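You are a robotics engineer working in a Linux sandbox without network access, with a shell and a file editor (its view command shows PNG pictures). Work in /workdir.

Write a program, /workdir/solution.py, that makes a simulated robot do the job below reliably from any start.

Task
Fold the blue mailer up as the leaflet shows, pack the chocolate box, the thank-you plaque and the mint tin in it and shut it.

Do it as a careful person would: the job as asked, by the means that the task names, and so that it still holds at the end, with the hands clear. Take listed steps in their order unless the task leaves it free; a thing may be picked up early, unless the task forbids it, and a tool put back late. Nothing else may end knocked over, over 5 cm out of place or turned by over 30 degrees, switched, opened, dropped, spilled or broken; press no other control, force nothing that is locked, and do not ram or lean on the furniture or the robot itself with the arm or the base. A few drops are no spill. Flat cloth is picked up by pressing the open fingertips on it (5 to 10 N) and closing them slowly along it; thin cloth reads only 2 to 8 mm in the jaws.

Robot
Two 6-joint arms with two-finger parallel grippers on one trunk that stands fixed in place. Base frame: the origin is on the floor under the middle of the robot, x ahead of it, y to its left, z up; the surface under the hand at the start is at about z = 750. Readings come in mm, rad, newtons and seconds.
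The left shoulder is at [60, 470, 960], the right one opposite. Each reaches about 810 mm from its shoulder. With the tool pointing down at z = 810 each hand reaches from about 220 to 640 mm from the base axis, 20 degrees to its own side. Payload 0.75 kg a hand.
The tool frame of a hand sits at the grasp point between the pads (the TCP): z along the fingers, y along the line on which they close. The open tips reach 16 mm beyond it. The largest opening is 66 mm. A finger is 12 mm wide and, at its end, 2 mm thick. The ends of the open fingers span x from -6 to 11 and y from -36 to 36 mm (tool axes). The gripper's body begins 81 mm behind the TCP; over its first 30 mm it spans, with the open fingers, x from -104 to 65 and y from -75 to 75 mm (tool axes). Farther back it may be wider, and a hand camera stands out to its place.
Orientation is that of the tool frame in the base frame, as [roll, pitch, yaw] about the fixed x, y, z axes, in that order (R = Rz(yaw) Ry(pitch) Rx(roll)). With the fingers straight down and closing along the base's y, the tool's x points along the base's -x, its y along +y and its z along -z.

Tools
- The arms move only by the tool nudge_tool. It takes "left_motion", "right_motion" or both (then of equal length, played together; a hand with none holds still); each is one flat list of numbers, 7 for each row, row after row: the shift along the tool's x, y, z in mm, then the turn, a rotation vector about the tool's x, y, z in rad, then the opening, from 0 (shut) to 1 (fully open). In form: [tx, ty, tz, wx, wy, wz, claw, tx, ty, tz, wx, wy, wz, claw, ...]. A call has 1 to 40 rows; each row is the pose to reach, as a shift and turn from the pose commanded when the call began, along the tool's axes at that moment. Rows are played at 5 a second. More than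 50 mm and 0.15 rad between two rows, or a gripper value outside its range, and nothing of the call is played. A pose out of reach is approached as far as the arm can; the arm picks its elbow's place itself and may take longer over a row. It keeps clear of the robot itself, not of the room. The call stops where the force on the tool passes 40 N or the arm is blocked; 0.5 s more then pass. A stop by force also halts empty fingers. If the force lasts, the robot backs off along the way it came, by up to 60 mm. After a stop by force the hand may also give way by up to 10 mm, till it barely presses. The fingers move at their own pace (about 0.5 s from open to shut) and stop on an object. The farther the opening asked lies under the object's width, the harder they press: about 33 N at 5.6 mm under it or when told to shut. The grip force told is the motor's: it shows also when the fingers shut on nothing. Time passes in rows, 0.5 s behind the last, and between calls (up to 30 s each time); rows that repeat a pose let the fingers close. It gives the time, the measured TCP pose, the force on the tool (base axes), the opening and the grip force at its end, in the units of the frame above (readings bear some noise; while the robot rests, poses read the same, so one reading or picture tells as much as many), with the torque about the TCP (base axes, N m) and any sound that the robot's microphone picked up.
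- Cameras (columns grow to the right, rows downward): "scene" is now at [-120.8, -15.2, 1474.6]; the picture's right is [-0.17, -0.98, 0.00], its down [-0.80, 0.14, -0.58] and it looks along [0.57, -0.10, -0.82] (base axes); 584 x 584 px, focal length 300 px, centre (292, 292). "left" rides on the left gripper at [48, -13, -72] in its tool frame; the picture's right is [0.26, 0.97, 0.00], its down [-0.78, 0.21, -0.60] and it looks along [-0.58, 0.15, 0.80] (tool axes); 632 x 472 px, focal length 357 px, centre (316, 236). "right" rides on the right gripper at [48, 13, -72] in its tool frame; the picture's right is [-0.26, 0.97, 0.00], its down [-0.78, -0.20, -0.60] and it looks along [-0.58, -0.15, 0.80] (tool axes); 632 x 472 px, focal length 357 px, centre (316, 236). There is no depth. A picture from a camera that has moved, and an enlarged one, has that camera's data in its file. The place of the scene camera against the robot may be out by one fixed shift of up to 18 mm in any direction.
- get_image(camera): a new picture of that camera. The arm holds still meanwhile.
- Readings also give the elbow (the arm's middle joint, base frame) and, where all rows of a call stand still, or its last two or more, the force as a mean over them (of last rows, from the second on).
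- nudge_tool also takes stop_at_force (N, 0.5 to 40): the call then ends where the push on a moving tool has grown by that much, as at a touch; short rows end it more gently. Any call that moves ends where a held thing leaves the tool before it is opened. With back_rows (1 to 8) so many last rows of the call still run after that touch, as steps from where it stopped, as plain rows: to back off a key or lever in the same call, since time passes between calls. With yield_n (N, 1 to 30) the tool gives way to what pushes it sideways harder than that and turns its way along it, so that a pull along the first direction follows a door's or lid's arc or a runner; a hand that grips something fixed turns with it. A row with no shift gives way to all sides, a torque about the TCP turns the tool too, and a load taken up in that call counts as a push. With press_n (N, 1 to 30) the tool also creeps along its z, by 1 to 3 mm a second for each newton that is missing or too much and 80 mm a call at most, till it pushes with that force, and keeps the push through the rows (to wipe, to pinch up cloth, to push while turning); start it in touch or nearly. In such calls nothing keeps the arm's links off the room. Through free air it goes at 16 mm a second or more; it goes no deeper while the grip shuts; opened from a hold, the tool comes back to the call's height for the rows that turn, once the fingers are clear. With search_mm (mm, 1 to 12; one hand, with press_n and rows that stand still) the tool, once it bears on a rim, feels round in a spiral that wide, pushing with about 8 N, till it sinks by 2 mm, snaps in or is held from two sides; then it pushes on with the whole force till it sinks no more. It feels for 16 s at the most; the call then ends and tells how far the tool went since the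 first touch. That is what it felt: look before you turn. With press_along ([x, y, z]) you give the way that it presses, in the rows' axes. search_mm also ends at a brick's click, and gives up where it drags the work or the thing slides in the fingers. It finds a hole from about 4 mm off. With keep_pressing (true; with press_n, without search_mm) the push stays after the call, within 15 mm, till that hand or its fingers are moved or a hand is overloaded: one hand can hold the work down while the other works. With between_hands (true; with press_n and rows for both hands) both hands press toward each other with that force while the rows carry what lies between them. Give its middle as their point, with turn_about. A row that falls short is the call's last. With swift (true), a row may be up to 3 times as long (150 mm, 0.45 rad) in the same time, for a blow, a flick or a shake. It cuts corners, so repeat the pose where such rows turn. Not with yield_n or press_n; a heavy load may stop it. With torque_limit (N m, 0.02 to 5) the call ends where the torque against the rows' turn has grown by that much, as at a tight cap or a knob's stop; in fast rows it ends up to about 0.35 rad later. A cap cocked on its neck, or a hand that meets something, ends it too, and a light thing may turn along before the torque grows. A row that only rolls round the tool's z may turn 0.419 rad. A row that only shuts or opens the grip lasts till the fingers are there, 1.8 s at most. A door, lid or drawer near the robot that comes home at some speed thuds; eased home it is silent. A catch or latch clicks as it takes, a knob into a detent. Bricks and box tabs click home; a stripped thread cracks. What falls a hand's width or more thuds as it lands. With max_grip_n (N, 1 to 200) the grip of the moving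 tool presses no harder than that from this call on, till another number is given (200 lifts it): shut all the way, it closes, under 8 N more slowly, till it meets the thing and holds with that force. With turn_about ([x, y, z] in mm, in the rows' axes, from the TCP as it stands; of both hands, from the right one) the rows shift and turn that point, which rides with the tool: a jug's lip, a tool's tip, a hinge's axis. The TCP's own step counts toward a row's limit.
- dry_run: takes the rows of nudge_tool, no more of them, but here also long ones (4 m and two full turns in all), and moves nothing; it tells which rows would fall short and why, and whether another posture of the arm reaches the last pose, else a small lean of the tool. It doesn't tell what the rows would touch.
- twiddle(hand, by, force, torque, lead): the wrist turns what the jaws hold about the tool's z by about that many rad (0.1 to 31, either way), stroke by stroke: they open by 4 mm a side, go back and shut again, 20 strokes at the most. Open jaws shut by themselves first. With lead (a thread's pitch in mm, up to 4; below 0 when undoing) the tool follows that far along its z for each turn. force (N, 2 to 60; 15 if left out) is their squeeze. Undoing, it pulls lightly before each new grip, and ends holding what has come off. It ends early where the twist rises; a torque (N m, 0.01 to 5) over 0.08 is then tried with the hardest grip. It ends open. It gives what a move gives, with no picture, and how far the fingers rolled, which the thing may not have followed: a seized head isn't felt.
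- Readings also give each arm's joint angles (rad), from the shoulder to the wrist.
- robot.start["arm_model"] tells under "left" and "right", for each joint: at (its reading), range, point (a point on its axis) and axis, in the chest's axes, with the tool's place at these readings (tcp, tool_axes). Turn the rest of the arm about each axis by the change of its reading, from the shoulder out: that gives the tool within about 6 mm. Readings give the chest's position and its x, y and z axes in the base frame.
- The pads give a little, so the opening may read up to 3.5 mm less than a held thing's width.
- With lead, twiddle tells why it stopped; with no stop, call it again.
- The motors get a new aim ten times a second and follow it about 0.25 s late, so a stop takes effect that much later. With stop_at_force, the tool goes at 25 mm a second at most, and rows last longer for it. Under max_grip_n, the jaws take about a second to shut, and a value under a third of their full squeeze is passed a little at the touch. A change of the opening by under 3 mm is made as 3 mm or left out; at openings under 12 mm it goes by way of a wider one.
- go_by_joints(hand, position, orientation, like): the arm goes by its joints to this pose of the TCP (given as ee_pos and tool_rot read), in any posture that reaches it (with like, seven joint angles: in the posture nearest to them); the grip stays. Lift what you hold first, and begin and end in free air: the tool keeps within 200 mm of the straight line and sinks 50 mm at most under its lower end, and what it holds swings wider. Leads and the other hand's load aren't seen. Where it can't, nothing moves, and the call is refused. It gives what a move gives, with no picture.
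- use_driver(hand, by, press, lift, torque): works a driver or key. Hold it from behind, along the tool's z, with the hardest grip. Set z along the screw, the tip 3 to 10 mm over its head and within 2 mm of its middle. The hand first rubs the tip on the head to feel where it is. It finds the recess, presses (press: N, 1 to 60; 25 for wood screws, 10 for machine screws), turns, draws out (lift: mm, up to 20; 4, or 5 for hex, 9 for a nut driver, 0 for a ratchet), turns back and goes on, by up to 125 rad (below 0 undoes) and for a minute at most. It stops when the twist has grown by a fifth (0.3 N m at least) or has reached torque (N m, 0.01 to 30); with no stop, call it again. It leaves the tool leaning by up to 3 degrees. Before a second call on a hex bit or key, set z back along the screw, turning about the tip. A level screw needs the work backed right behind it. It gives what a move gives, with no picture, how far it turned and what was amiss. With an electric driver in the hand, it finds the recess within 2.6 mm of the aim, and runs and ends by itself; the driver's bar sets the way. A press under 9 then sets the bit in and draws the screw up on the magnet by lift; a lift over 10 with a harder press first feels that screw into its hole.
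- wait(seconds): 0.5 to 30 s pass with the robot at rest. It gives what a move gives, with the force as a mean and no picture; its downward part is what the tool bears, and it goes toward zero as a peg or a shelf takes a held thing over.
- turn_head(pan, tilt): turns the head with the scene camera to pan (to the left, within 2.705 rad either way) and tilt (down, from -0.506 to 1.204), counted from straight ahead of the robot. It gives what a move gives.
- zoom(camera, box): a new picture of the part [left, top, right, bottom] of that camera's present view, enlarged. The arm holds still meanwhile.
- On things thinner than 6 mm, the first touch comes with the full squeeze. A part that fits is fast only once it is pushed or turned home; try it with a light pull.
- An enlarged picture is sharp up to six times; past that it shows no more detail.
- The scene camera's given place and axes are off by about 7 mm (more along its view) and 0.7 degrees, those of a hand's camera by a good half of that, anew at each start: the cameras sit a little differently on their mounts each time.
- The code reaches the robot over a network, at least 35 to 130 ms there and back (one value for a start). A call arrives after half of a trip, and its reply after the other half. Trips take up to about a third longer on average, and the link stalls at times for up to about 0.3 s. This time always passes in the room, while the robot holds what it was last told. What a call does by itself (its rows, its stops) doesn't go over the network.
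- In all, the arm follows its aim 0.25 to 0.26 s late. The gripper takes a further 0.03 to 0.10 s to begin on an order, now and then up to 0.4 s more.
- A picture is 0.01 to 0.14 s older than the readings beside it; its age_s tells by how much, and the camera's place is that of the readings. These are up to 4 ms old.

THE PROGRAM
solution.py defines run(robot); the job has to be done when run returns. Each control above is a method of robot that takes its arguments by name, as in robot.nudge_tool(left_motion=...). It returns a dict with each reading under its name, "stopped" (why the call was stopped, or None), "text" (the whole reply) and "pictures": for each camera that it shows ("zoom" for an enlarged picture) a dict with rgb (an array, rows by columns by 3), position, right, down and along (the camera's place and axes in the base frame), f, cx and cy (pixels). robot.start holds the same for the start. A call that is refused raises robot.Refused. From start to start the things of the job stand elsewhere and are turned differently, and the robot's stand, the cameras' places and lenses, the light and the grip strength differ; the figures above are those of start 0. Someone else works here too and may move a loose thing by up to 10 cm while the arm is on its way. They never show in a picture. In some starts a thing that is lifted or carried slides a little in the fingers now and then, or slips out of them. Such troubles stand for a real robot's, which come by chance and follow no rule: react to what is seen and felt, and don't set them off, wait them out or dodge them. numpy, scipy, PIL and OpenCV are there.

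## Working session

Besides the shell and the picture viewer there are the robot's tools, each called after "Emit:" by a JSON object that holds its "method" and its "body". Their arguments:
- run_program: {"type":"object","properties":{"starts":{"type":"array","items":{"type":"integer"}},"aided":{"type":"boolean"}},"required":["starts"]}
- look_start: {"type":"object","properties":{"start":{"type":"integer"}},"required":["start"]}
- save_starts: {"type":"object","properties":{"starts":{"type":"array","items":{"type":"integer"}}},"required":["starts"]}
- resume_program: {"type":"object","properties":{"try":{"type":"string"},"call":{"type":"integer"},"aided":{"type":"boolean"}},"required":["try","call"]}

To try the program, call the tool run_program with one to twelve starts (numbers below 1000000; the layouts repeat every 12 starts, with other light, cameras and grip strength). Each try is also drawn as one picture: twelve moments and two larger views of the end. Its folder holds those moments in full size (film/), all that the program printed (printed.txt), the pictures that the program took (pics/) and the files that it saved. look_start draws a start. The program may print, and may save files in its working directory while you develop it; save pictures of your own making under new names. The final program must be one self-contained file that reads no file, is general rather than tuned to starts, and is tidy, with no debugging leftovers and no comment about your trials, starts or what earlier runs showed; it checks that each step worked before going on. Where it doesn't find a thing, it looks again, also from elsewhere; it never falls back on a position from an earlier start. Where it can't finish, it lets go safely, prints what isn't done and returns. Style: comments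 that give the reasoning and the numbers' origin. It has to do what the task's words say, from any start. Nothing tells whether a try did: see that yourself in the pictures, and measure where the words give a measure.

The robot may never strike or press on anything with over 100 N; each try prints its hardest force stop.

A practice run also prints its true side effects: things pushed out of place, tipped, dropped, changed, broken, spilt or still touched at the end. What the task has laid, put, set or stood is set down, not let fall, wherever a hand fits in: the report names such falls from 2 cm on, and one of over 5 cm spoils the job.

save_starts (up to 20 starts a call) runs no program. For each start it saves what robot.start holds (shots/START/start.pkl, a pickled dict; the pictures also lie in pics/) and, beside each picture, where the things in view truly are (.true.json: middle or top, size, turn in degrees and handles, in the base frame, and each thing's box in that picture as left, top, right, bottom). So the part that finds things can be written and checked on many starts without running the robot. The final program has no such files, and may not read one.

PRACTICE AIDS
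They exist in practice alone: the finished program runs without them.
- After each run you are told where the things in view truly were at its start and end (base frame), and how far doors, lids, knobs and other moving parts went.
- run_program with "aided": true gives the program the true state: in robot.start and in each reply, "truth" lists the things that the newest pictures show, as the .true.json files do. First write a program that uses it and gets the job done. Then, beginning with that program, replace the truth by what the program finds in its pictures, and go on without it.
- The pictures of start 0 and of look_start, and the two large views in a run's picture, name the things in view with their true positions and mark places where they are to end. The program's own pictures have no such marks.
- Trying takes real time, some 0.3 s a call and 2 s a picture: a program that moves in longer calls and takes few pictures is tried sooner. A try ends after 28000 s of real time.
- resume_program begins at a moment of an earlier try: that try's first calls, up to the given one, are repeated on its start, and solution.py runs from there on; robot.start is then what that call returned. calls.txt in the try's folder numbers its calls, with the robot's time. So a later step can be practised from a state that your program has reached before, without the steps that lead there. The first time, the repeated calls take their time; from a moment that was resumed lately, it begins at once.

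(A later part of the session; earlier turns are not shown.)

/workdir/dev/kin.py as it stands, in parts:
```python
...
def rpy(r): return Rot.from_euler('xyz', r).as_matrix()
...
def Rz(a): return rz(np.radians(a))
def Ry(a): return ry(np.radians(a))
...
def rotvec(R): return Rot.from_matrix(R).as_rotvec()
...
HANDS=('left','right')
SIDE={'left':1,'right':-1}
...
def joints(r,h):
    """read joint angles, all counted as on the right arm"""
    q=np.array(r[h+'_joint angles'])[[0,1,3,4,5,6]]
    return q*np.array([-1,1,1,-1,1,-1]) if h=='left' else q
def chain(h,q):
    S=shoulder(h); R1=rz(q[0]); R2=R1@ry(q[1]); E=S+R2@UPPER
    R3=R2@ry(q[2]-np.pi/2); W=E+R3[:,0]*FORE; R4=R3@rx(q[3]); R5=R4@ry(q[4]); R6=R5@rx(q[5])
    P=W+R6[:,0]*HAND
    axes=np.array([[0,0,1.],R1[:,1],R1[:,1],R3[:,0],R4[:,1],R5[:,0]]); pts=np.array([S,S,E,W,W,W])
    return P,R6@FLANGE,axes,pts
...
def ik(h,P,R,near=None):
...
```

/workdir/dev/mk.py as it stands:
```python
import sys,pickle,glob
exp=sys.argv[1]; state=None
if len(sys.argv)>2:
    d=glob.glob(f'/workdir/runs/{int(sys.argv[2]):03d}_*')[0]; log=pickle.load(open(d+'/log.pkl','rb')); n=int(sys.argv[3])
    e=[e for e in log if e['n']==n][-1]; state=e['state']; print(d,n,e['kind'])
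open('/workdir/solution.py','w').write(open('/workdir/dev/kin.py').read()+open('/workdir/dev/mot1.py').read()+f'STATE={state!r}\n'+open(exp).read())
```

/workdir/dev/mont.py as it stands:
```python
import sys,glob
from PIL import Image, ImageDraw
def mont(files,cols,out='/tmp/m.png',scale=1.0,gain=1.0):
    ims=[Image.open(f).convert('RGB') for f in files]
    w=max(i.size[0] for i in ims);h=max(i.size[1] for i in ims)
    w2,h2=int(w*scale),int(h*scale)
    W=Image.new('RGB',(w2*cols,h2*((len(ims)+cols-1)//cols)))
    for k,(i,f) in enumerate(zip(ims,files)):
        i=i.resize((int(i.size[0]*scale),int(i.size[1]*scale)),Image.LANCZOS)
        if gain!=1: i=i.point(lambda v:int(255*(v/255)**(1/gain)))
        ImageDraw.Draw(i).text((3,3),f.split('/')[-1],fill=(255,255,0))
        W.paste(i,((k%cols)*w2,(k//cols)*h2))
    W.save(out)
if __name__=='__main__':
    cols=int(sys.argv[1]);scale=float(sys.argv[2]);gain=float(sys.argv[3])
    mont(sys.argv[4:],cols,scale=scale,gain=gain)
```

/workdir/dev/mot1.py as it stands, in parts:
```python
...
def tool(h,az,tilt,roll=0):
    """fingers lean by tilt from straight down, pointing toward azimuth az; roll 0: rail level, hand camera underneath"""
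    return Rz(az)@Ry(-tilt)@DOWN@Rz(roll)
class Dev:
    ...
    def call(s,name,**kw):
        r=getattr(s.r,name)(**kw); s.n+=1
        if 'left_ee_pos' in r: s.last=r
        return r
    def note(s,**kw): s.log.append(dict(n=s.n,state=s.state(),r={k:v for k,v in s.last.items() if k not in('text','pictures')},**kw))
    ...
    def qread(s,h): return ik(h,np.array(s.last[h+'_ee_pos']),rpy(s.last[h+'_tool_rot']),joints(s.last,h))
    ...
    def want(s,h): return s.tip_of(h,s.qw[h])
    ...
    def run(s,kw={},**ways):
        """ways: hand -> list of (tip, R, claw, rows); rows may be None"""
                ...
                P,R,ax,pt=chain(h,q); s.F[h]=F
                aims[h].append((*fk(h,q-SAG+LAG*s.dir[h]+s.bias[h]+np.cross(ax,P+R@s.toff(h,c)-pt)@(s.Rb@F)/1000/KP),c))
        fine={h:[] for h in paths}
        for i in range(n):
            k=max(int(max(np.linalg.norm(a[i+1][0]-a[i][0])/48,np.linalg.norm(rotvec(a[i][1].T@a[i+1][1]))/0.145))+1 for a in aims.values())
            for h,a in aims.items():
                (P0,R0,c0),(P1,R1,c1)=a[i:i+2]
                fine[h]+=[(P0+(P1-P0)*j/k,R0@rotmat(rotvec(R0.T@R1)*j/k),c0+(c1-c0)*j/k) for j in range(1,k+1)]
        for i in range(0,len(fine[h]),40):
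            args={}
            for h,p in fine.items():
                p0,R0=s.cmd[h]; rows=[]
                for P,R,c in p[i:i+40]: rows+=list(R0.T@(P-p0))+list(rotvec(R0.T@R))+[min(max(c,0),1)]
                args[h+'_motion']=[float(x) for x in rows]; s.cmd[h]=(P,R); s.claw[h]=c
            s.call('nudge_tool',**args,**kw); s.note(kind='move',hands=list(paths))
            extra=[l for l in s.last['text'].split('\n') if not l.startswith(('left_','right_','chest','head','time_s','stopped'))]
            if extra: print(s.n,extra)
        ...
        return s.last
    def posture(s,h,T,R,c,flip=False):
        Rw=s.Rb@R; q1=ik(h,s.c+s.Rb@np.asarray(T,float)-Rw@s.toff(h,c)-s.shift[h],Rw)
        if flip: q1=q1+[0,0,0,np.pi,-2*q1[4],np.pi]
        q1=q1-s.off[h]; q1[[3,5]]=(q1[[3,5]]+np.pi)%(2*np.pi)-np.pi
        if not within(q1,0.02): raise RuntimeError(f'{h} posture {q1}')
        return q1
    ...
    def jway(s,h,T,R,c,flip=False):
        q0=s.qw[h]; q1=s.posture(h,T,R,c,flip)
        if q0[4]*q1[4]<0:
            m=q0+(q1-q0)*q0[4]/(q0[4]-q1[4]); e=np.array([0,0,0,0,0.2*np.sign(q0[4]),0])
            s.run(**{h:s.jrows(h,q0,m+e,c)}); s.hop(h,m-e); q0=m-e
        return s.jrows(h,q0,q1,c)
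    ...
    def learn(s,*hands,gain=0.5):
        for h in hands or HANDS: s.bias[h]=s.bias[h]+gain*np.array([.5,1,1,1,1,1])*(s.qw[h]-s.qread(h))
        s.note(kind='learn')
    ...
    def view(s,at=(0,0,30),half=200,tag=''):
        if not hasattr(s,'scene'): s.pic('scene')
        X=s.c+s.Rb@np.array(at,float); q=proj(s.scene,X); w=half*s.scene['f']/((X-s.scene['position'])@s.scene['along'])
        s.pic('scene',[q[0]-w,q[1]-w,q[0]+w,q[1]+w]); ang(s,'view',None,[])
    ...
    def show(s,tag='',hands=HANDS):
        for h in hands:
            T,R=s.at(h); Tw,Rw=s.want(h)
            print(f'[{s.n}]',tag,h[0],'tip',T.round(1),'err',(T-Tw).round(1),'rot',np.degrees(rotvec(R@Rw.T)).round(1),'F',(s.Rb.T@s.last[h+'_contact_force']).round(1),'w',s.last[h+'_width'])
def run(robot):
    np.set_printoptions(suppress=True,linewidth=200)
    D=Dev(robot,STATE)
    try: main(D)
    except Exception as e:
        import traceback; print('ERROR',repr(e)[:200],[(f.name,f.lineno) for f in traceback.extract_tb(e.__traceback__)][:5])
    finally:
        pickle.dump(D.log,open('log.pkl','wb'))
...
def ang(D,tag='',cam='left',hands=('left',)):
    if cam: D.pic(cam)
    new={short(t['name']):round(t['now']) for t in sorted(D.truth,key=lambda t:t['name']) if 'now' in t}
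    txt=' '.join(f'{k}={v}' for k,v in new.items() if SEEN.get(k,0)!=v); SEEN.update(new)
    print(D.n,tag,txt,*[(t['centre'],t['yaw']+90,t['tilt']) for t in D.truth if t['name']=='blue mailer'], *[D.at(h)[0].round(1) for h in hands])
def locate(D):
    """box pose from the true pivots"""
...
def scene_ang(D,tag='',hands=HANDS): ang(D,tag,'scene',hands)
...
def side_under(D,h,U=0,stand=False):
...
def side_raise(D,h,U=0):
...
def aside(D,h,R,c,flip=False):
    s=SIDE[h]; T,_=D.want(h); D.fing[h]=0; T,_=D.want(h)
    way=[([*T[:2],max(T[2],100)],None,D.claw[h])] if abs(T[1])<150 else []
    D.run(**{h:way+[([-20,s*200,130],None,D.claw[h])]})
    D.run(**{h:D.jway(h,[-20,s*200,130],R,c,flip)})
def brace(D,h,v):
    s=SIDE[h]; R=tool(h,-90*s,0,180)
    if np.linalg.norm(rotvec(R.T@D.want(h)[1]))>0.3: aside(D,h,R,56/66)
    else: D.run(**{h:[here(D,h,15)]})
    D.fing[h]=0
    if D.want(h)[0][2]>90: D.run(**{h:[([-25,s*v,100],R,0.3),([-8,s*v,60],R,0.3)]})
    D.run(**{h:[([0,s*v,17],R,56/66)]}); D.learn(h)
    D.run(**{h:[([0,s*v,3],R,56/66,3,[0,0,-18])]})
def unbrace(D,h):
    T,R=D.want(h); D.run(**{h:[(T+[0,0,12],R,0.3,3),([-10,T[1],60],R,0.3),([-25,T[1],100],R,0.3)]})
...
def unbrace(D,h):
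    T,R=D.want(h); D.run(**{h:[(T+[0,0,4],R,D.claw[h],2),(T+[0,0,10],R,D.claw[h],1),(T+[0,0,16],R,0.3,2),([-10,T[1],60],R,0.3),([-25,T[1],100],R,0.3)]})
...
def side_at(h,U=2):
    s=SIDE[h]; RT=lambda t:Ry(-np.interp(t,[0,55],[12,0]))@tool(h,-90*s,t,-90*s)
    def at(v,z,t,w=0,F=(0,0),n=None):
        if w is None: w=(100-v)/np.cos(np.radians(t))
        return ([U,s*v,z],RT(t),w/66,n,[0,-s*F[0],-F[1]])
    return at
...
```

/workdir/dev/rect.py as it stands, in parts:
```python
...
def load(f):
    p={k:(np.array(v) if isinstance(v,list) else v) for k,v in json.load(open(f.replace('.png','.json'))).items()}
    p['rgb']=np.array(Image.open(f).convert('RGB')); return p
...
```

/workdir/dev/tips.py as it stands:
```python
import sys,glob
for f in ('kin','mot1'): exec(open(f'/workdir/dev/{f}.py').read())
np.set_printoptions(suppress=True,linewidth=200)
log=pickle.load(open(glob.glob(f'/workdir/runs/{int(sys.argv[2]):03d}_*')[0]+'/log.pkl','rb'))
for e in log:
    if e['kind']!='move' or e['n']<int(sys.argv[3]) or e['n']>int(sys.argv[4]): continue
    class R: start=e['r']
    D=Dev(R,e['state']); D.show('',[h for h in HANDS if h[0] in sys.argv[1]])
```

Emit:
{"method": "resume_program", "body": {"try": "046_start2", "call": 166, "aided": true}}

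```text
start 2: the program ran to its end; ended at 272 s after 11 calls; force stops 0; side effects: gift box is still touched; gift box lid is still touched; picture: runs/047_start2/film.png
truly, at the start (base frame, mm): blue mailer middle [346.0, -65.0, 751.0], turned -74.0 degrees; chocolate box middle [434.0, 375.0, 758.0], turned -63.0 degrees; blue mailer inside top [350.0, -64.0, 753.0], turned -74.0 degrees; thank-you plaque middle [287.0, -351.0, 758.0], turned -83.0 degrees; mint tin middle [449.0, -361.0, 758.0], turned -79.0 degrees; blue mailer left outer wall middle [309.0, 66.0, 751.0], turned to -0.0 degrees (shut 90.0, open 0.0); blue mailer left back ear middle [402.0, 76.0, 751.0], turned to 0.0 degrees (shut 90.0, open 0.0); blue mailer right inner wall middle [405.0, -274.0, 751.0], turned to 0.0 degrees (shut 90.0, open 0.0); blue mailer left wall top middle [297.0, 105.0, 751.0], turned to 0.0 degrees (shut 90.0, open 0.0); blue mailer back wall middle [436.0, -39.0, 751.0], turned to -0.0 degrees (shut 90.0, open 0.0); blue mailer right wall top middle [394.0, -235.0, 751.0], turned to 0.0 degrees (shut 90.0, open 0.0); blue mailer left inner wall middle [286.0, 144.0, 751.0], turned to 0.0 degrees (shut 90.0, open 0.0); blue mailer left front ear middle [224.0, 25.0, 751.0], turned to -0.0 degrees (shut 90.0, open 0.0); blue mailer left lid wing middle [493.0, 96.0, 751.0], turned to 0.0 degrees (shut 90.0, open 0.0); blue mailer front wall middle [256.0, -91.0, 751.0], turned to -0.0 degrees (shut 90.0, open 0.0); blue mailer right outer wall middle [383.0, -196.0, 751.0], turned to -0.0 degrees (shut 90.0, open 0.0)
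truly, at the end (base frame, mm): blue mailer middle [393.0, -18.0, 752.0], turned -83.0 degrees; chocolate box middle [434.0, 375.0, 758.0], turned -63.0 degrees; blue mailer inside top [397.0, -18.0, 753.0], turned -83.0 degrees; thank-you plaque middle [341.0, -360.0, 758.0], turned -82.0 degrees; mint tin middle [450.0, -355.0, 758.0], turned -79.0 degrees; blue mailer left back ear middle [415.0, 76.0, 789.0], turned to 98.8 degrees (shut 90.0, open 0.0); blue mailer left front ear middle [349.0, 68.0, 789.0], turned to 98.9 degrees (shut 90.0, open 0.0); blue mailer left outer wall middle [376.0, 117.0, 752.0], turned to 0.0 degrees (shut 90.0, open 0.0); blue mailer back wall middle [451.0, -11.0, 789.0], turned to 86.3 degrees (shut 90.0, open 0.0); blue mailer front wall middle [335.0, -26.0, 789.0], turned to 87.9 degrees (shut 90.0, open 0.0); blue mailer right wall top middle [405.0, -113.0, 826.0], turned to 94.5 degrees (shut 90.0, open 0.0); blue mailer right lid wing middle [501.0, -120.0, 869.0], turned to 9.6 degrees (shut 90.0, open 0.0); blue mailer right outer wall middle [405.0, -116.0, 789.0], turned to 89.6 degrees (shut 90.0, open 0.0); blue mailer right inner wall middle [404.0, -109.0, 789.0], turned to 85.0 degrees (shut 90.0, open 0.0); blue mailer right back ear middle [438.0, -109.0, 789.0], turned to 89.5 degrees (shut 90.0, open 0.0); blue mailer right front ear middle [372.0, -117.0, 789.0], turned to 89.5 degrees (shut 90.0, open 0.0)
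truly, parts that move: blue mailer left outer wall turns from 90 (shut) to 0 (open) degrees: -0 at the start, -0 to 0.1 on the way, 0 at the end; blue mailer left back ear turns from 90 (shut) to 0 (open) degrees: 0 at the start, 0 to 99 on the way, 98.8 at the end; blue mailer right inner wall turns from 90 (shut) to 0 (open) degrees: 0 at the start, 0 to 109.2 on the way, 85 at the end; blue mailer left wall top turns from 90 (shut) to 0 (open) degrees: 0 at the start, 0 to 0.3 on the way, 0.3 at the end; blue mailer back wall turns from 90 (shut) to 0 (open) degrees: -0 at the start, -0 to 86.3 on the way, 86.3 at the end; blue mailer right wall top turns from 90 (shut) to 0 (open) degrees: 0 at the start, 0 to 94.5 on the way, 94.5 at the end; blue mailer left inner wall turns from 90 (shut) to 0 (open) degrees: 0 at the start, 0 to 0 on the way, 0 at the end; blue mailer left front ear turns from 90 (shut) to 0 (open) degrees: -0 at the start, -0 to 99.1 on the way, 98.9 at the end
167 box [396.8 -14. ] 6.2 bw=85 fw=86 lbe=99 lfe=99 rfe=90 riw=105 rwing=8 row=90 rwt=74
168 ["right joints allow a turn about the tool's z of: [3.84, -2.094]"]
169 ["right joints allow a turn about the tool's z of: [3.84, -2.094]", 'heard: click, click']
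170  bw=85 fw=88 lbe=99 lfe=99 rfe=90 riw=95 rwing=7 row=90 rwt=84 ([397.0, -14.0, 751.0], 6.0, 0) [ -0.8 -60.1  78.6]
[170]  r tip [ -0.8 -60.1  78.6] err [-2.8 -0.1 -3.4] rot [-1.3 -0.6  1.4] F [-5.9 -1.7 13.8] w 0.0
171 ["right joints allow a turn about the tool's z of: [3.84, -2.094]"]
172  bw=86 riw=89 rwing=9 rwt=91 ([396.0, -15.0, 751.0], 7.0, 0) [ -1.  -61.2  76.9]
[172]  r tip [ -1.  -61.2  76.9] err [-3.  -1.2 -5.1] rot [-2.7 -0.6  1.7] F [-0.8  3.5 24.5] w 0.0
173 ["right joints allow a turn about the tool's z of: [3.84, -2.094]"]
174  riw=85 rwing=17 rwt=94 ([394.0, -15.0, 752.0], 8.0, 0) [ -1.1 -61.8  75.3]
[174]  r tip [ -1.1 -61.8  75.3] err [-3.1 -1.8 -6.7] rot [-4.5 -1.1  2.4] F [ 0.7  3.8 40. ] w 0.0
175 ["right joints allow a turn about the tool's z of: [3.84, -2.094]"]
177 view rbe=90 rwing=10 ([393.0, -18.0, 752.0], 7.0, 0)
[{'name': 'blue mailer right inner wall', 'centre': [404.0, -109.0, 789.0], 'handles': [[404.0, -109.0, 760.0]], 'moves': 'turns', 'axis': [-0.99, -0.12, 0.0], 'pivot': [404.0, -110.0, 826.0], 'now': 85.0, 'shut_open': [90.0, 0.0]}]
```

```bash
cd /workdir; python3 - <<'E'
s=open('dev/mot1.py').read()
a=s.index("        for i in range(0,len(fine[h]),40):"); b=s.index("    def posture(")
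s=s[:a]+'''        i=0; N=len(fine[h]); s.heard=''
        while i<N:
            args={}; before=dict(s.cmd)
            for h,p in fine.items():
                p0,R0=s.cmd[h]; rows=[]
                for P,R,c in p[i:i+40]: rows+=list(R0.T@(P-p0))+list(rotvec(R0.T@R))+[min(max(c,0),1)]
                args[h+'_motion']=[float(x) for x in rows]; s.cmd[h]=(P,R); s.claw[h]=c
            s.call('nudge_tool',**args,**kw); s.note(kind='move',hands=list(paths)); i0=i; i+=40
            extra=[l for l in s.last['text'].split('\\n') if not l.startswith(('left','right','chest','head','time_s','stopped'))]
            if extra: print(s.n,extra); s.heard+=str(extra)
            for k in s.last:
                if 'out of reach' in k: raise RuntimeError(k+s.last[k])
            if s.last['stopped']:
                print(s.n,'STOPPED',s.last['stopped'][:90])
                for h in HANDS: s.cmd[h]=(np.array(s.last[h+'_ee_pos']),rpy(s.last[h+'_tool_rot']))
                if 'held thing' in s.last['stopped']:
                    i=min(i0+int(s.last['stopped'].split()[3])-1,N-1)
                    for h in HANDS:
                        if h not in fine: fine[h]=[(*before[h],s.claw[h])]*N
                    continue
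                for h in HANDS: s.qw[h]=s.qread(h); s.dir[h]*=0; s.bias[h]*=0; s.F[h]=np.zeros(3)
                s.note(kind='stop')
                raise RuntimeError('stopped')
        return s.last
'''+s[b:]
s+='''def side_at(h,U=0):
    s=SIDE[h]; RT=lambda t:Rz(12*s*np.interp(t,[20,60],[0,1]))@Ry(-np.interp(t,[0,55],[12,0]))@tool(h,-90*s,t,-90*s)
    def at(v,z,t,w=0,F=(0,0),n=None):
        if w is None: w=(100-v)/np.cos(np.radians(t))
        return ([U,s*v,z],RT(t),w/66,n,[0,-s*F[0],-F[1]])
    return at
def side_close(D,h):
    s=SIDE[h]; D.fing[h]=-s; at=side_at(h); kw={'max_grip_n':200}
    D.run(**{h:[at(78,101,72,0,(2,0.5),2),at(60,97,78,0,(2,1.5),3),at(58,88,76,0,(3,12),4),at(58,81,68,0,(2,15),3),at(58,78,64,0,(1,15),3)]}); D.call('wait',seconds=5); scene_ang(D,'ironed',[h])
    D.run(**{h:[at(62,90,66,0,(0,1),3),at(110,102,62,0,n=4),at(170,102,55,0,n=3),at(165,100,52,53),at(100,98,52,53,(1,0),4),at(66,96,50,None,(2,1),3),at(52,80,30,None,(2,2.5),4),at(50,62,17,None,(1.5,2.5),3),at(56,44,8,None,(1.5,2.5),3),at(70,29,3,None,(1,2),3)]}); scene_ang(D,'fork',[h])
    D.run(**{h:[at(84,22,0,None,(0,2),3),at(92,20,0,6,(0,1),3),at(92,20,0,6,(0,1),3)]}); scene_ang(D,'pinched',[h])
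    D.fing[h]=0; T,R=D.want(h)
    D.run(**{h:[(T,R,0.5,3),(T+[0,0,85],R,0.5)]}); D.fing[h]=-s; scene_ang(D,'off',[h])
    D.run(**{h:[at(60,105,68,0),at(60,92,68,0),at(60,81,68,0,(0,14),4),at(60,81,68,0,(0,14),4)]}); scene_ang(D,'pressed',[h])
    D.run(**{h:[at(60,100,68,0,n=3),at(170,110,60,0)]}); scene_ang(D,'done',[h])
'''
open('dev/mot1.py','w').write(s)
E
cat > /tmp/e.py <<'E'
def main(D):
    h,o='left','right'; s=1
    T,R=D.want(h); D.fing[h]=0
    D.run(right=[([-20,-200,130],None,0)])
    unbrace(D,h); locate(D)
    aside(D,h,tool(h,-90*s,20,-90*s),1); brace(D,o,52); scene_ang(D)
    side_under(D,h); side_close(D,h); unbrace(D,o); aside(D,o,tool(o,0,0),1); locate(D); D.view([0,0,50],200)
E
python3 dev/mk.py /tmp/e.py 47 177
```

```text
/workdir/runs/047_start2 177 pic
```

Emit:
{"method": "resume_program", "body": {"try": "047_start2", "call": 177, "aided": true}}

```text
start 2: the program ran to its end; ended at 341 s after 38 calls; force stops 0; side effects: none; picture: runs/048_start2/film.png
truly, at the start (base frame, mm): blue mailer middle [346.0, -65.0, 751.0], turned -74.0 degrees; chocolate box middle [434.0, 375.0, 758.0], turned -63.0 degrees; blue mailer inside top [350.0, -64.0, 753.0], turned -74.0 degrees; thank-you plaque middle [287.0, -351.0, 758.0], turned -83.0 degrees; mint tin middle [449.0, -361.0, 758.0], turned -79.0 degrees; blue mailer left outer wall middle [309.0, 66.0, 751.0], turned to -0.0 degrees (shut 90.0, open 0.0); blue mailer left back ear middle [402.0, 76.0, 751.0], turned to 0.0 degrees (shut 90.0, open 0.0); blue mailer right inner wall middle [405.0, -274.0, 751.0], turned to 0.0 degrees (shut 90.0, open 0.0); blue mailer left wall top middle [297.0, 105.0, 751.0], turned to 0.0 degrees (shut 90.0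, open 0.0); blue mailer back wall middle [436.0, -39.0, 751.0], turned to -0.0 degrees (shut 90.0, open 0.0); blue mailer right wall top middle [394.0, -235.0, 751.0], turned to 0.0 degrees (shut 90.0, open 0.0); blue mailer left inner wall middle [286.0, 144.0, 751.0], turned to 0.0 degrees (shut 90.0, open 0.0); blue mailer left front ear middle [224.0, 25.0, 751.0], turned to -0.0 degrees (shut 90.0, open 0.0); blue mailer left lid wing middle [493.0, 96.0, 751.0], turned to 0.0 degrees (shut 90.0, open 0.0); blue mailer front wall middle [256.0, -91.0, 751.0], turned to -0.0 degrees (shut 90.0, open 0.0); blue mailer right outer wall middle [383.0, -196.0, 751.0], turned to -0.0 degrees (shut 90.0, open 0.0)
truly, at the end (base frame, mm): blue mailer middle [393.0, -19.0, 751.0], turned -83.0 degrees; chocolate box middle [434.0, 375.0, 758.0], turned -63.0 degrees; blue mailer inside top [397.0, -18.0, 753.0], turned -83.0 degrees; thank-you plaque middle [341.0, -360.0, 758.0], turned -82.0 degrees; mint tin middle [450.0, -355.0, 758.0], turned -79.0 degrees; blue mailer left lid wing middle [471.0, 107.0, 869.0], turned to 0.2 degrees (shut 90.0, open 0.0); blue mailer left wall top middle [371.0, 157.0, 752.0], turned to -0.2 degrees (shut 90.0, open 0.0); blue mailer left inner wall middle [367.0, 197.0, 752.0], turned to -0.3 degrees (shut 90.0, open 0.0); blue mailer left back ear middle [414.0, 79.0, 789.0], turned to 90.2 degrees (shut 90.0, open 0.0); blue mailer left front ear middle [350.0, 72.0, 787.0], turned to 89.3 degrees (shut 90.0, open 0.0); blue mailer right wall top middle [404.0, -113.0, 826.0], turned to 93.9 degrees (shut 90.0, open 0.0); blue mailer left outer wall middle [376.0, 116.0, 752.0], turned to 0.2 degrees (shut 90.0, open 0.0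); blue mailer right lid wing middle [495.0, -122.0, 872.0], turned to 9.6 degrees (shut 90.0, open 0.0); blue mailer right outer wall middle [405.0, -116.0, 789.0], turned to 89.7 degrees (shut 90.0, open 0.0); blue mailer right inner wall middle [404.0, -109.0, 789.0], turned to 85.5 degrees (shut 90.0, open 0.0); blue mailer lid middle [486.0, -7.0, 869.0], turned to -36.7 degrees (shut 90.0, open 0.0)
truly, parts that move: blue mailer left outer wall turns from 90 (shut) to 0 (open) degrees: -0 at the start, -0 to 0.4 on the way, 0.2 at the end; blue mailer left back ear turns from 90 (shut) to 0 (open) degrees: 0 at the start, 0 to 98.9 on the way, 90.2 at the end; blue mailer right inner wall turns from 90 (shut) to 0 (open) degrees: 0 at the start, 0 to 105.3 on the way, 85.5 at the end; blue mailer left wall top turns from 90 (shut) to 0 (open) degrees: 0 at the start, -0.2 to 0.3 on the way, -0.2 at the end; blue mailer back wall turns from 90 (shut) to 0 (open) degrees: -0 at the start, -0 to 87.9 on the way, 87.9 at the end; blue mailer right wall top turns from 90 (shut) to 0 (open) degrees: 0 at the start, 0 to 94.5 on the way, 93.9 at the end; blue mailer left inner wall turns from 90 (shut) to 0 (open) degrees: 0 at the start, -0.3 to 0 on the way, -0.3 at the end; blue mailer left front ear turns from 90 (shut) to 0 (open) degrees: -0 at the start, -0 to 99 on the way, 89.3 at the end
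180 box [393.  -18.2] 7.0 bw=87 fw=88 lbe=99 lfe=99 lid=-37 rfe=90 rwing=10 row=90 rwt=94
188  bw=87 fw=88 lid=-43 rbe=90 rfe=90 riw=85 rwing=10 row=90 rwt=94 ([393.0, -18.0, 751.0], 7.0, 0) [-19.9 198.6 136.1] [  1.  -55.3   2.7]
193 up lfe=99 ([393.0, -19.0, 751.0], 7.0, 0) [ -6.4 215.1  60.5]
197 raised lbe=99 ([393.0, -18.0, 751.0], 7.0, 0) [ -2.7  92.5 102.3]
200 ironed fw=90 lfe=90 riw=86 ([394.0, -18.0, 751.0], 7.0, 0) [-7.9 62.1 67.3]
202 fork lfe=93 ([394.0, -18.0, 751.0], 7.0, 0) [ 0.8 68.1 30.4]
204 pinched lbe=90 lfe=90 ([394.0, -18.0, 751.0], 7.0, 0) [ 2.9 92.7 19.7]
206 off  ([394.0, -18.0, 751.0], 7.0, 0) [  2.6  79.  107.2]
208 pressed  ([394.0, -18.0, 751.0], 7.0, 0) [-4.2 65.2 67.5]
210 done  ([394.0, -18.0, 751.0], 7.0, 0) [  0.6 169.  114.1]
214 box [393.  -18.7] 7.0 lbe=90 lfe=89 rfe=90 riw=86 rwing=10 row=90 rwt=94
215 view lfe=89 lid=-37 ([393.0, -19.0, 751.0], 7.0, 0)
```

```bash
cd /workdir; python3 dev/tips.py l 48 186 196; ls runs/048_start2/pics | grep png; python3 dev/mont.py 2 1.0 1.6 runs/048_start2/pics/*left.png runs/048_start2/pics/*zoom.png; python3 dev/tips.py l 30 110 117
```

```text
[186]  l tip [-19.8 198.6 136. ] err [ 0.2 -1.4  6. ] rot [-1.  -0.4  0.1] F [ 3.5 -4.4 -2.1] w 65.7
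[187]  l tip [-19.9 198.6 136.1] err [ 0.1 -1.4  6.1] rot [-1.  -0.4  0.1] F [ 4.3 -3.3 -0.6] w 65.7
[189]  l tip [ -1.2 256.4  75.1] err [-1.2 -2.6  5.1] rot [-1.  -0.5  0.4] F [ 0.9 -1.2  3.3] w 65.7
[190]  l tip [  0.7 255.9  20.3] err [ 0.7 -3.1  5.7] rot [-0.8 -0.6  0.3] F [ 2.4 -0.5  3. ] w 65.7
[191]  l tip [ -2.8 258.1   0.9] err [-2.8 -0.9  0.3] rot [-0.4  0.4 -0.1] F [-1.5  0.5  4. ] w 65.7
[192]  l tip [ -6.4 215.1  60.5] err [ -6.4 -10.    2.1] rot [-1.4  0.1  0.1] F [-0.3  0.4 -5.6] w 65.7
[194]  l tip [  1.4 327.   62.6] err [ 1.4 -3.   2.6] rot [-0.9 -0.6 -0. ] F [ 6.3 -3.5 -4.8] w 65.7
[195]  l tip [  1.9 261.6   7.7] err [ 1.9 -2.4  0.7] rot [-0.8 -0.2  0.3] F [-5.2  2.   3.8] w 0.0
[196]  l tip [ -2.7  92.5 102.3] err [-2.7 -1.9  2.9] rot [-0.1 -0.  -0.1] F [-5.2  5.3  2.8] w 0.0
221_zoom.png
224_scene.png
233_scene.png
238_left.png
242_scene.png
245_scene.png
247_scene.png
249_scene.png
251_scene.png
253_scene.png
255_scene.png
259_scene.png
260_zoom.png
[116]  l tip [  0.  224.3  59.5] err [ 0.  -0.8  1. ] rot [-0.8  0.8  1.4] F [-4.   9.7  2.5] w 66.0
```

View /tmp/m.png

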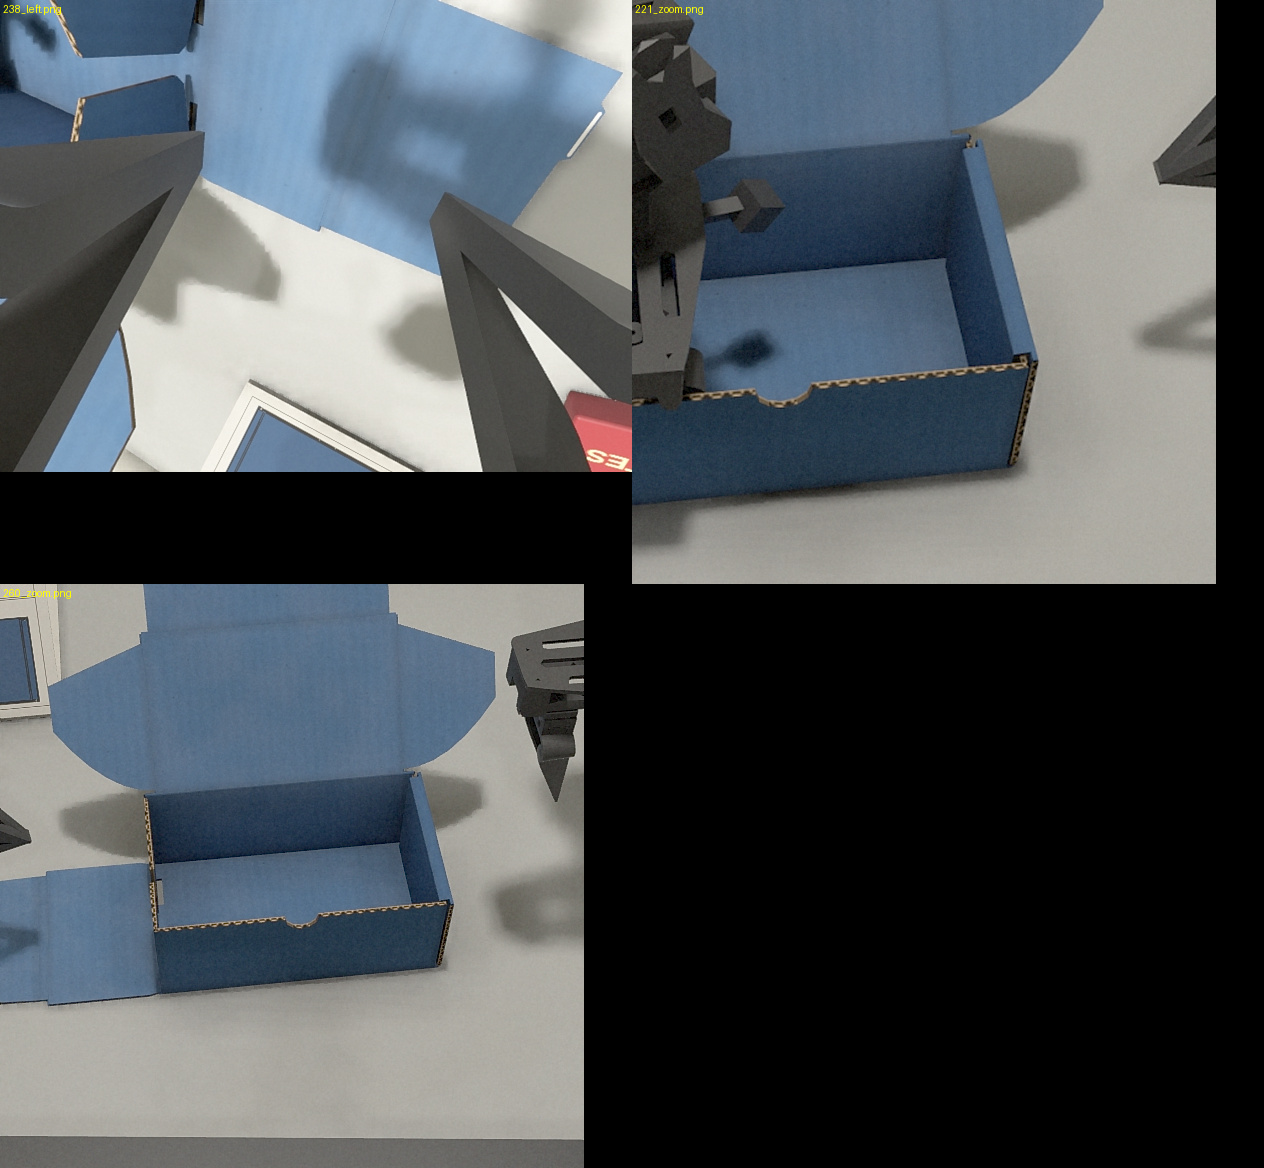

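```bash
cd /workdir; cat > dev/sag.py <<'E'
import glob
exec(open('/workdir/dev/kin.py').read())
from scipy.optimize import least_squares
np.set_printoptions(suppress=True,linewidth=200,precision=3)
S=[];seen=set()
for f in sorted(glob.glob('/workdir/runs/*/log.pkl')):
    try: log=pickle.load(open(f,'rb'))
    except Exception as e: continue
    if int(f.split('/')[3][:3])<12: continue
    for e in log:
        if not isinstance(e,dict) or e.get('kind')!='move' or e['r']['stopped']: continue
        st=pickle.loads(e['state']); r=e['r']
        for h in e['hands']:
            if 'F' in st and np.abs(st['F'][h]).max()>0: continue
            q=ik(h,np.array(r[h+'_ee_pos']),rpy(r[h+'_tool_rot']),joints(r,h))
            if q is None: continue
            qc=ik(h,*st['cmd'][h],q)
            if qc is None or abs(q[4])<0.3: continue
            key=(h,*q.round(3))
            if key in seen: continue
            seen.add(key); S.append((h,q,qc,st['dir'][h]))
print(len(S))
def feats(h,q):
    P,R,a,p=chain(h,q); g=lambda v:np.cross(a,v)[:,2]
    return np.stack([g(p[2]-p)/300,g(p[3]-p)/300,g(np.tile(R[:,2],(6,1))),g(np.tile(R[:,0],(6,1)))],1)
for hh in HANDS:
  SS=[s for s in S if s[0]==hh]
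  F=np.array([feats(h,q) for h,q,qc,d in SS]); Y=np.degrees([q-qc for h,q,qc,d in SS]); Dd=np.array([s[3] for s in SS])
  for j in range(6):
    cols={0:[],1:[0,1,2,3],2:[1,2,3],3:[2,3],4:[2,3],5:[3]}[j]
    A=np.c_[np.ones(len(Y)),Dd[:,j],F[:,j,cols]]
    s=least_squares(lambda x:A@x-Y[:,j],np.zeros(A.shape[1]),loss='cauchy',f_scale=0.15)
    s0=least_squares(lambda x:A[:,:2]@x-Y[:,j],np.zeros(2),loss='cauchy',f_scale=0.15)
    print(hh,j+1,len(Y),s.x,'mad',np.median(abs(s.fun)).round(3),'80%',np.percentile(abs(s.fun),80).round(2),'| simple',s0.x,np.median(abs(s0.fun)).round(3),np.percentile(abs(s0.fun),80).round(2))
pickle.dump(S,open('/tmp/sag.pkl','wb'))
E
python3 dev/sag.py
```

```text
240
left 1 128 [-0.026 -0.077] mad 0.134 80% 0.24 | simple [-0.026 -0.077] 0.134 0.24
left 2 128 [ 0.09  -0.879 -2.511  0.746  0.545 -0.425] mad 0.16 80% 0.55 | simple [ 0.347 -0.782] 0.338 0.67
left 3 128 [ 0.708 -0.493  0.442  0.611 -0.214] mad 0.171 80% 0.39 | simple [ 0.107 -0.498] 0.212 0.35
left 4 128 [ 0.353 -0.088  1.16   0.775] mad 0.299 80% 0.59 | simple [-0.023  0.055] 0.341 0.67
left 5 128 [-0.127 -0.208 -0.148  0.402] mad 0.195 80% 0.35 | simple [ 0.188 -0.233] 0.19 0.38
left 6 128 [-0.077 -0.035 -0.019] mad 0.296 80% 0.62 | simple [-0.073 -0.036] 0.297 0.62
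right 1 112 [-0.037 -0.075] mad 0.111 80% 0.22 | simple [-0.037 -0.075] 0.111 0.22
right 2 112 [-1.935 -0.897  0.958 -2.044 -0.146  0.048] mad 0.142 80% 0.52 | simple [ 0.43  -0.612] 0.253 0.55
right 3 112 [ 0.591 -0.382  0.548  0.697 -0.01 ] mad 0.192 80% 0.44 | simple [ 0.053 -0.358] 0.212 0.47
right 4 112 [-0.791 -0.236  0.893  0.176] mad 0.264 80% 0.54 | simple [-0.312 -0.151] 0.308 0.62
right 5 112 [ 0.074 -0.196 -0.307  0.002] mad 0.214 80% 0.43 | simple [ 0.091 -0.23 ] 0.217 0.46
right 6 112 [ 0.218 -0.105  0.144] mad 0.263 80% 0.46 | simple [ 0.237 -0.126] 0.237 0.47
```

```bash
cd /workdir; cat >> dev/mot1.py <<'E'
def side_under(D,h,U=0):
    s=SIDE[h]; D.fing[h]=s; RT=lambda t:tool(h,-90*s,t,-90*s)
    def arc(piv,a,r,t,Fr=0,Ft=0,n=1,off=0.4,c=1):
        a=np.radians(a); e=np.array([0,s*np.cos(a),np.sin(a)]); k=np.array([0,-s*np.sin(a),np.cos(a)])
        return (np.array([U,s*piv,1.4])+r*e-off*k,RT(t),c,n,-Fr*e+Ft*k)
    D.bias[h]*=0
    D.run(**{h:D.jway(h,[U,s*260,60],RT(20),1)+[([U,s*260,14],RT(20),1,3)]}); D.show('hover',[h]); D.learn(h,gain=0.8)
    D.run(**{h:[([U,s*260,0],RT(20),1,3,[0,0,-3])]}); D.show('down',[h])
    D.run(**{h:[arc(176.7,0,74.8,20,6,-3,4)]}); D.show('poke',[h])
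    D.run(**{h:[arc(176.7,a,74.8,20,5,1.2) for a in (3,6,9,12,16,20,25,30,35,40,45,50)]}); ang(D,'up',h,[h])
    side_raise(D,h,U)
E
cat > /tmp/e.py <<'E'
def main(D):
    h,o='left','right'; s=1
    side_under(D,h); side_close(D,h); unbrace(D,o); aside(D,o,tool(o,0,0),1); locate(D); D.view([0,0,50],200)
E
python3 dev/mk.py /tmp/e.py 48 188
```

```text
/workdir/runs/048_start2 188 pic
```

Emit:
{"method": "resume_program", "body": {"try": "048_start2", "call": 188, "aided": true}}

```text
start 2: the program ran to its end; ended at 344 s after 28 calls; force stops 0; side effects: none; picture: runs/049_start2/film.png
truly, at the start (base frame, mm): blue mailer middle [346.0, -65.0, 751.0], turned -74.0 degrees; chocolate box middle [434.0, 375.0, 758.0], turned -63.0 degrees; blue mailer inside top [350.0, -64.0, 753.0], turned -74.0 degrees; thank-you plaque middle [287.0, -351.0, 758.0], turned -83.0 degrees; mint tin middle [449.0, -361.0, 758.0], turned -79.0 degrees; blue mailer left outer wall middle [309.0, 66.0, 751.0], turned to -0.0 degrees (shut 90.0, open 0.0); blue mailer left back ear middle [402.0, 76.0, 751.0], turned to 0.0 degrees (shut 90.0, open 0.0); blue mailer right inner wall middle [405.0, -274.0, 751.0], turned to 0.0 degrees (shut 90.0, open 0.0); blue mailer left wall top middle [297.0, 105.0, 751.0], turned to 0.0 degrees (shut 90.0, open 0.0); blue mailer back wall middle [436.0, -39.0, 751.0], turned to -0.0 degrees (shut 90.0, open 0.0); blue mailer right wall top middle [394.0, -235.0, 751.0], turned to 0.0 degrees (shut 90.0, open 0.0); blue mailer left inner wall middle [286.0, 144.0, 751.0], turned to 0.0 degrees (shut 90.0, open 0.0); blue mailer left front ear middle [224.0, 25.0, 751.0], turned to -0.0 degrees (shut 90.0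, open 0.0); blue mailer left lid wing middle [493.0, 96.0, 751.0], turned to 0.0 degrees (shut 90.0, open 0.0); blue mailer front wall middle [256.0, -91.0, 751.0], turned to -0.0 degrees (shut 90.0, open 0.0); blue mailer right outer wall middle [383.0, -196.0, 751.0], turned to -0.0 degrees (shut 90.0, open 0.0)
truly, at the end (base frame, mm): blue mailer middle [396.0, -19.0, 751.0], turned -84.0 degrees; chocolate box middle [434.0, 375.0, 758.0], turned -63.0 degrees; blue mailer inside top [400.0, -19.0, 753.0], turned -84.0 degrees; thank-you plaque middle [341.0, -360.0, 758.0], turned -82.0 degrees; mint tin middle [450.0, -355.0, 758.0], turned -79.0 degrees; blue mailer left inner wall middle [381.0, 119.0, 838.0], turned to 32.5 degrees (shut 90.0, open 0.0); blue mailer left wall top middle [379.0, 137.0, 802.0], turned to 47.3 degrees (shut 90.0, open 0.0); blue mailer left outer wall middle [382.0, 108.0, 775.0], turned to 38.9 degrees (shut 90.0, open 0.0); blue mailer left lid wing middle [477.0, 105.0, 869.0], turned to 0.2 degrees (shut 90.0, open 0.0); blue mailer left front ear middle [353.0, 68.0, 788.0], turned to 99.2 degrees (shut 90.0, open 0.0); blue mailer right wall top middle [406.0, -114.0, 826.0], turned to 94.3 degrees (shut 90.0, open 0.0); blue mailer left back ear middle [418.0, 77.0, 789.0], turned to 93.8 degrees (shut 90.0, open 0.0); blue mailer right lid wing middle [498.0, -123.0, 871.0], turned to 9.6 degrees (shut 90.0, open 0.0); blue mailer right outer wall middle [406.0, -117.0, 789.0], turned to 89.6 degrees (shut 90.0, open 0.0); blue mailer right front ear middle [374.0, -117.0, 788.0], turned to 89.5 degrees (shut 90.0, open 0.0); blue mailer right inner wall middle [406.0, -110.0, 789.0], turned to 85.2 degrees (shut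 90.0, open 0.0)
truly, parts that move: blue mailer left outer wall turns from 90 (shut) to 0 (open) degrees: -0 at the start, -0 to 90.4 on the way, 38.9 at the end; blue mailer left back ear turns from 90 (shut) to 0 (open) degrees: 0 at the start, 0 to 101.3 on the way, 93.8 at the end; blue mailer right inner wall turns from 90 (shut) to 0 (open) degrees: 0 at the start, 0 to 85.2 on the way, 85.2 at the end; blue mailer left wall top turns from 90 (shut) to 0 (open) degrees: 0 at the start, -1.3 to 98.8 on the way, 47.3 at the end; blue mailer back wall turns from 90 (shut) to 0 (open) degrees: -0 at the start, -0 to 87.5 on the way, 87.5 at the end; blue mailer right wall top turns from 90 (shut) to 0 (open) degrees: 0 at the start, 0 to 94.5 on the way, 94.3 at the end; blue mailer left inner wall turns from 90 (shut) to 0 (open) degrees: 0 at the start, -0.1 to 73 on the way, 32.5 at the end; blue mailer left front ear turns from 90 (shut) to 0 (open) degrees: -0 at the start, -0 to 101.9 on the way, 99.2 at the end
[189] hover l tip [  1.  256.7  19.2] err [ 1.  -3.3  5.2] rot [-1.2 -0.4  0.3] F [ 1.1 -0.3  2.9] w 65.7
[190] down l tip [ -1.  261.3   0.6] err [-1.   1.3  0.6] rot [0.  0.1 0.1] F [-0.5  2.5  9.6] w 65.7
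[191] poke l tip [ -1.7 252.3   0.8] err [-1.7  0.8 -0.2] rot [0.  0.5 0.8] F [-7.7 18.9  9.8] w 66.0
193 up bw=87 fw=88 lbe=99 lfe=99 liw=42 lwt=12 rwing=10 row=90 rwt=94 ([393.0, -19.0, 751.0], 7.0, 0) [  0.  222.3  61.6]
197 raised liw=23 low=88 lwt=5 lid=-42 ([395.0, -19.0, 751.0], 6.0, 0) [ -2.1  93.8 100.8]
200 ironed lbe=93 lfe=96 liw=14 low=85 lwt=91 lid=-41 ([395.0, -19.0, 751.0], 6.0, 0) [-5.8 59.7 74.4]
201 STOPPED stopped in row 31 (left hand): the held thing left the tool; the commanded pose is now the
203 fork lbe=92 lfe=93 liw=57 low=90 lwt=99 ([395.0, -19.0, 751.0], 6.0, 0) [ 5.  68.5 32.2]
205 pinched lbe=89 lfe=89 liw=73 low=89 lwt=92 ([396.0, -19.0, 751.0], 6.0, 0) [ 6.1 84.5 31.3]
207 off liw=39 low=54 lwt=59 ([396.0, -19.0, 751.0], 6.0, 0) [  3.1  77.8 104.4]
209 pressed lbe=101 lfe=102 liw=56 low=45 lwt=64 lid=-40 ([396.0, -19.0, 751.0], 6.0, 0) [-2.1 58.3 80.8]
211 done lbe=94 lfe=99 liw=32 low=39 lwt=47 ([396.0, -19.0, 751.0], 6.0, 0) [ -1.7 168.5 111.8]
215 box [395.8 -19. ] 6.2 fw=88 lbe=94 lfe=99 liw=32 low=39 lwt=47 riw=85 rwing=10 row=90 rwt=94
216 view rfe=90 riw=85 ([396.0, -19.0, 751.0], 6.0, 0)
```

```bash
cd /workdir; python3 dev/tips.py lr 49 199 207;python3 dev/tips.py r 45 150 155; python3 - <<'E'
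import pickle
log=pickle.load(open('/workdir/runs/049_start2/log.pkl','rb'))
for e in log:
    if e['kind']=='move' and 200<e['n']<206: print(e['n'],e['r']['left_finger_force'],e['r']['left_width'])
for e in log:
    if e['kind']=='pic' and e['n']==205:
        import cv2
        im=e['pic']['rgb'][230:340,200:330]; cv2.imwrite('/tmp/m.png',cv2.resize((255*(im/255.)**0.6).astype('uint8')[...,::-1],None,fx=6,fy=6,interpolation=cv2.INTER_CUBIC))
E
```

```text
[201]  l tip [ 5.3 69.4 32.7] err [ 5.3 -0.6  3.7] rot [-0.5 -1.4  0.5] F [ 2.3 -2.9  0.6] w 30.7
[201]  r tip [  2.5 -55.6   3.3] err [ 2.5 -3.6  0.3] rot [-0.9 -0.4  0.6] F [0.8 1.3 3.8] w 56.4
[202]  l tip [ 5.  68.5 32.2] err [ 5.  -1.5  3.2] rot [-0.  -1.1  0.3] F [-4.5  9.3  3.3] w 29.4
[202]  r tip [  2.8 -55.6   3. ] err [ 2.8 -3.6  0. ] rot [-0.9 -0.5  0.6] F [-2.1 -2.8 27.5] w 56.4
[204]  l tip [ 6.1 84.5 31.3] err [ 6.1 -7.5 11.3] rot [-1.5 -1.7  0.2] F [ 1.1 -4.1  5.4] w 20.8
[204]  r tip [  3.  -55.8   2.8] err [ 3.  -3.8 -0.2] rot [-0.9 -0.5  0.6] F [-4.1 -3.7 26.3] w 56.4
[206]  l tip [  3.1  94.3 104.3] err [ 3.1 -0.7 -0.7] rot [-0.2 -1.  -0. ] F [-1.2 -0.5 -4.3] w 32.5
[206]  r tip [  2.9 -55.7   2.9] err [ 2.9 -3.7 -0.1] rot [-0.9 -0.5  0.7] F [-2.9 -3.3 27. ] w 56.4
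[150]  r tip [ -0.3 -54.7  42.9] err [-2.3  1.3 -1.1] rot [ 0.1  0.4 -0.2] F [-4.2 -6.3  3.8] w 44.6
[152]  r tip [  0.4 -69.1  28.4] err [-1.6  0.9 -0.6] rot [-0.   0.1 -0.1] F [-4.3 -5.7  2.3] w 30.1
[154]  r tip [  1.4 -82.1  26.8] err [-0.6  1.9  4.8] rot [-0.1 -0.2  0.3] F [-0.9 -1.4  5.5] w 16.1
201 0.1 30.7
202 1.2 29.4
204 31.4 20.8
```

View /tmp/m.png

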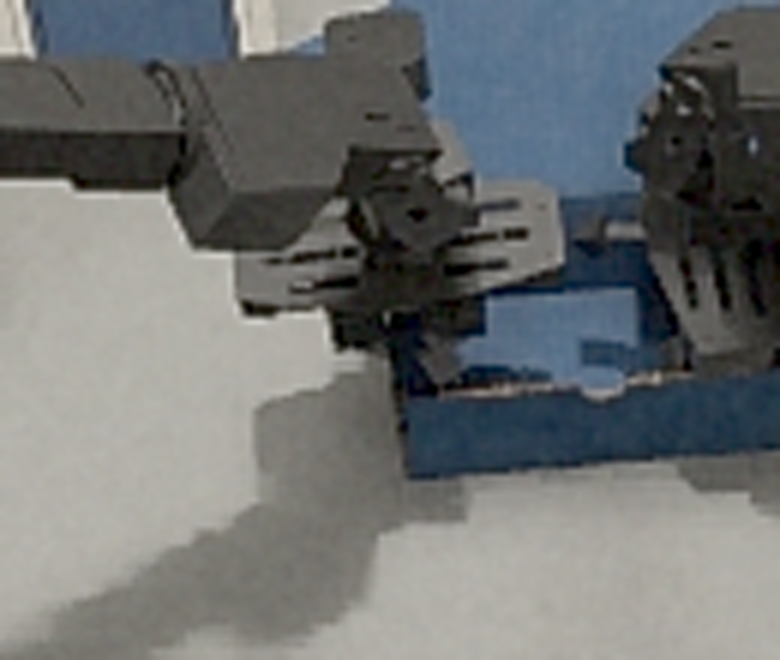

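```bash
cd /workdir; cat > /tmp/e.py <<'E'
def main(D):
    h,o='left','right'; s=1; at=side_at(h); kw={'max_grip_n':6}
    def go(way,kw={}):
        D.run(kw,**{h:way}); scene_ang(D,'',[]); D.show('',[h]); print(D.last[h+'_finger_force'])
    go([at(69,16,0,32,(0,1),3)])
    D.fing[h]=s
    P=lambda z,w,n,F=0:at(100,z,0,w,(0,F),n)
    go([P(22,18,4,-2)])
    go([P(26,0,5,-2),P(26,0,3,-2)],kw)
    go([P(18,0,5,3),P(18,0,5,3)],kw)
    go([P(24,0,5,-2),P(16,0,5,3),P(16,0,5,3)],kw)
    D.fing[h]=0; T,R=D.want(h)
    go([(T,R,0.5,3),(T+[0,0,85],R,0.5)],{'max_grip_n':200})
E
python3 dev/mk.py /tmp/e.py 49 203
```

```text
/workdir/runs/049_start2 203 pic
```

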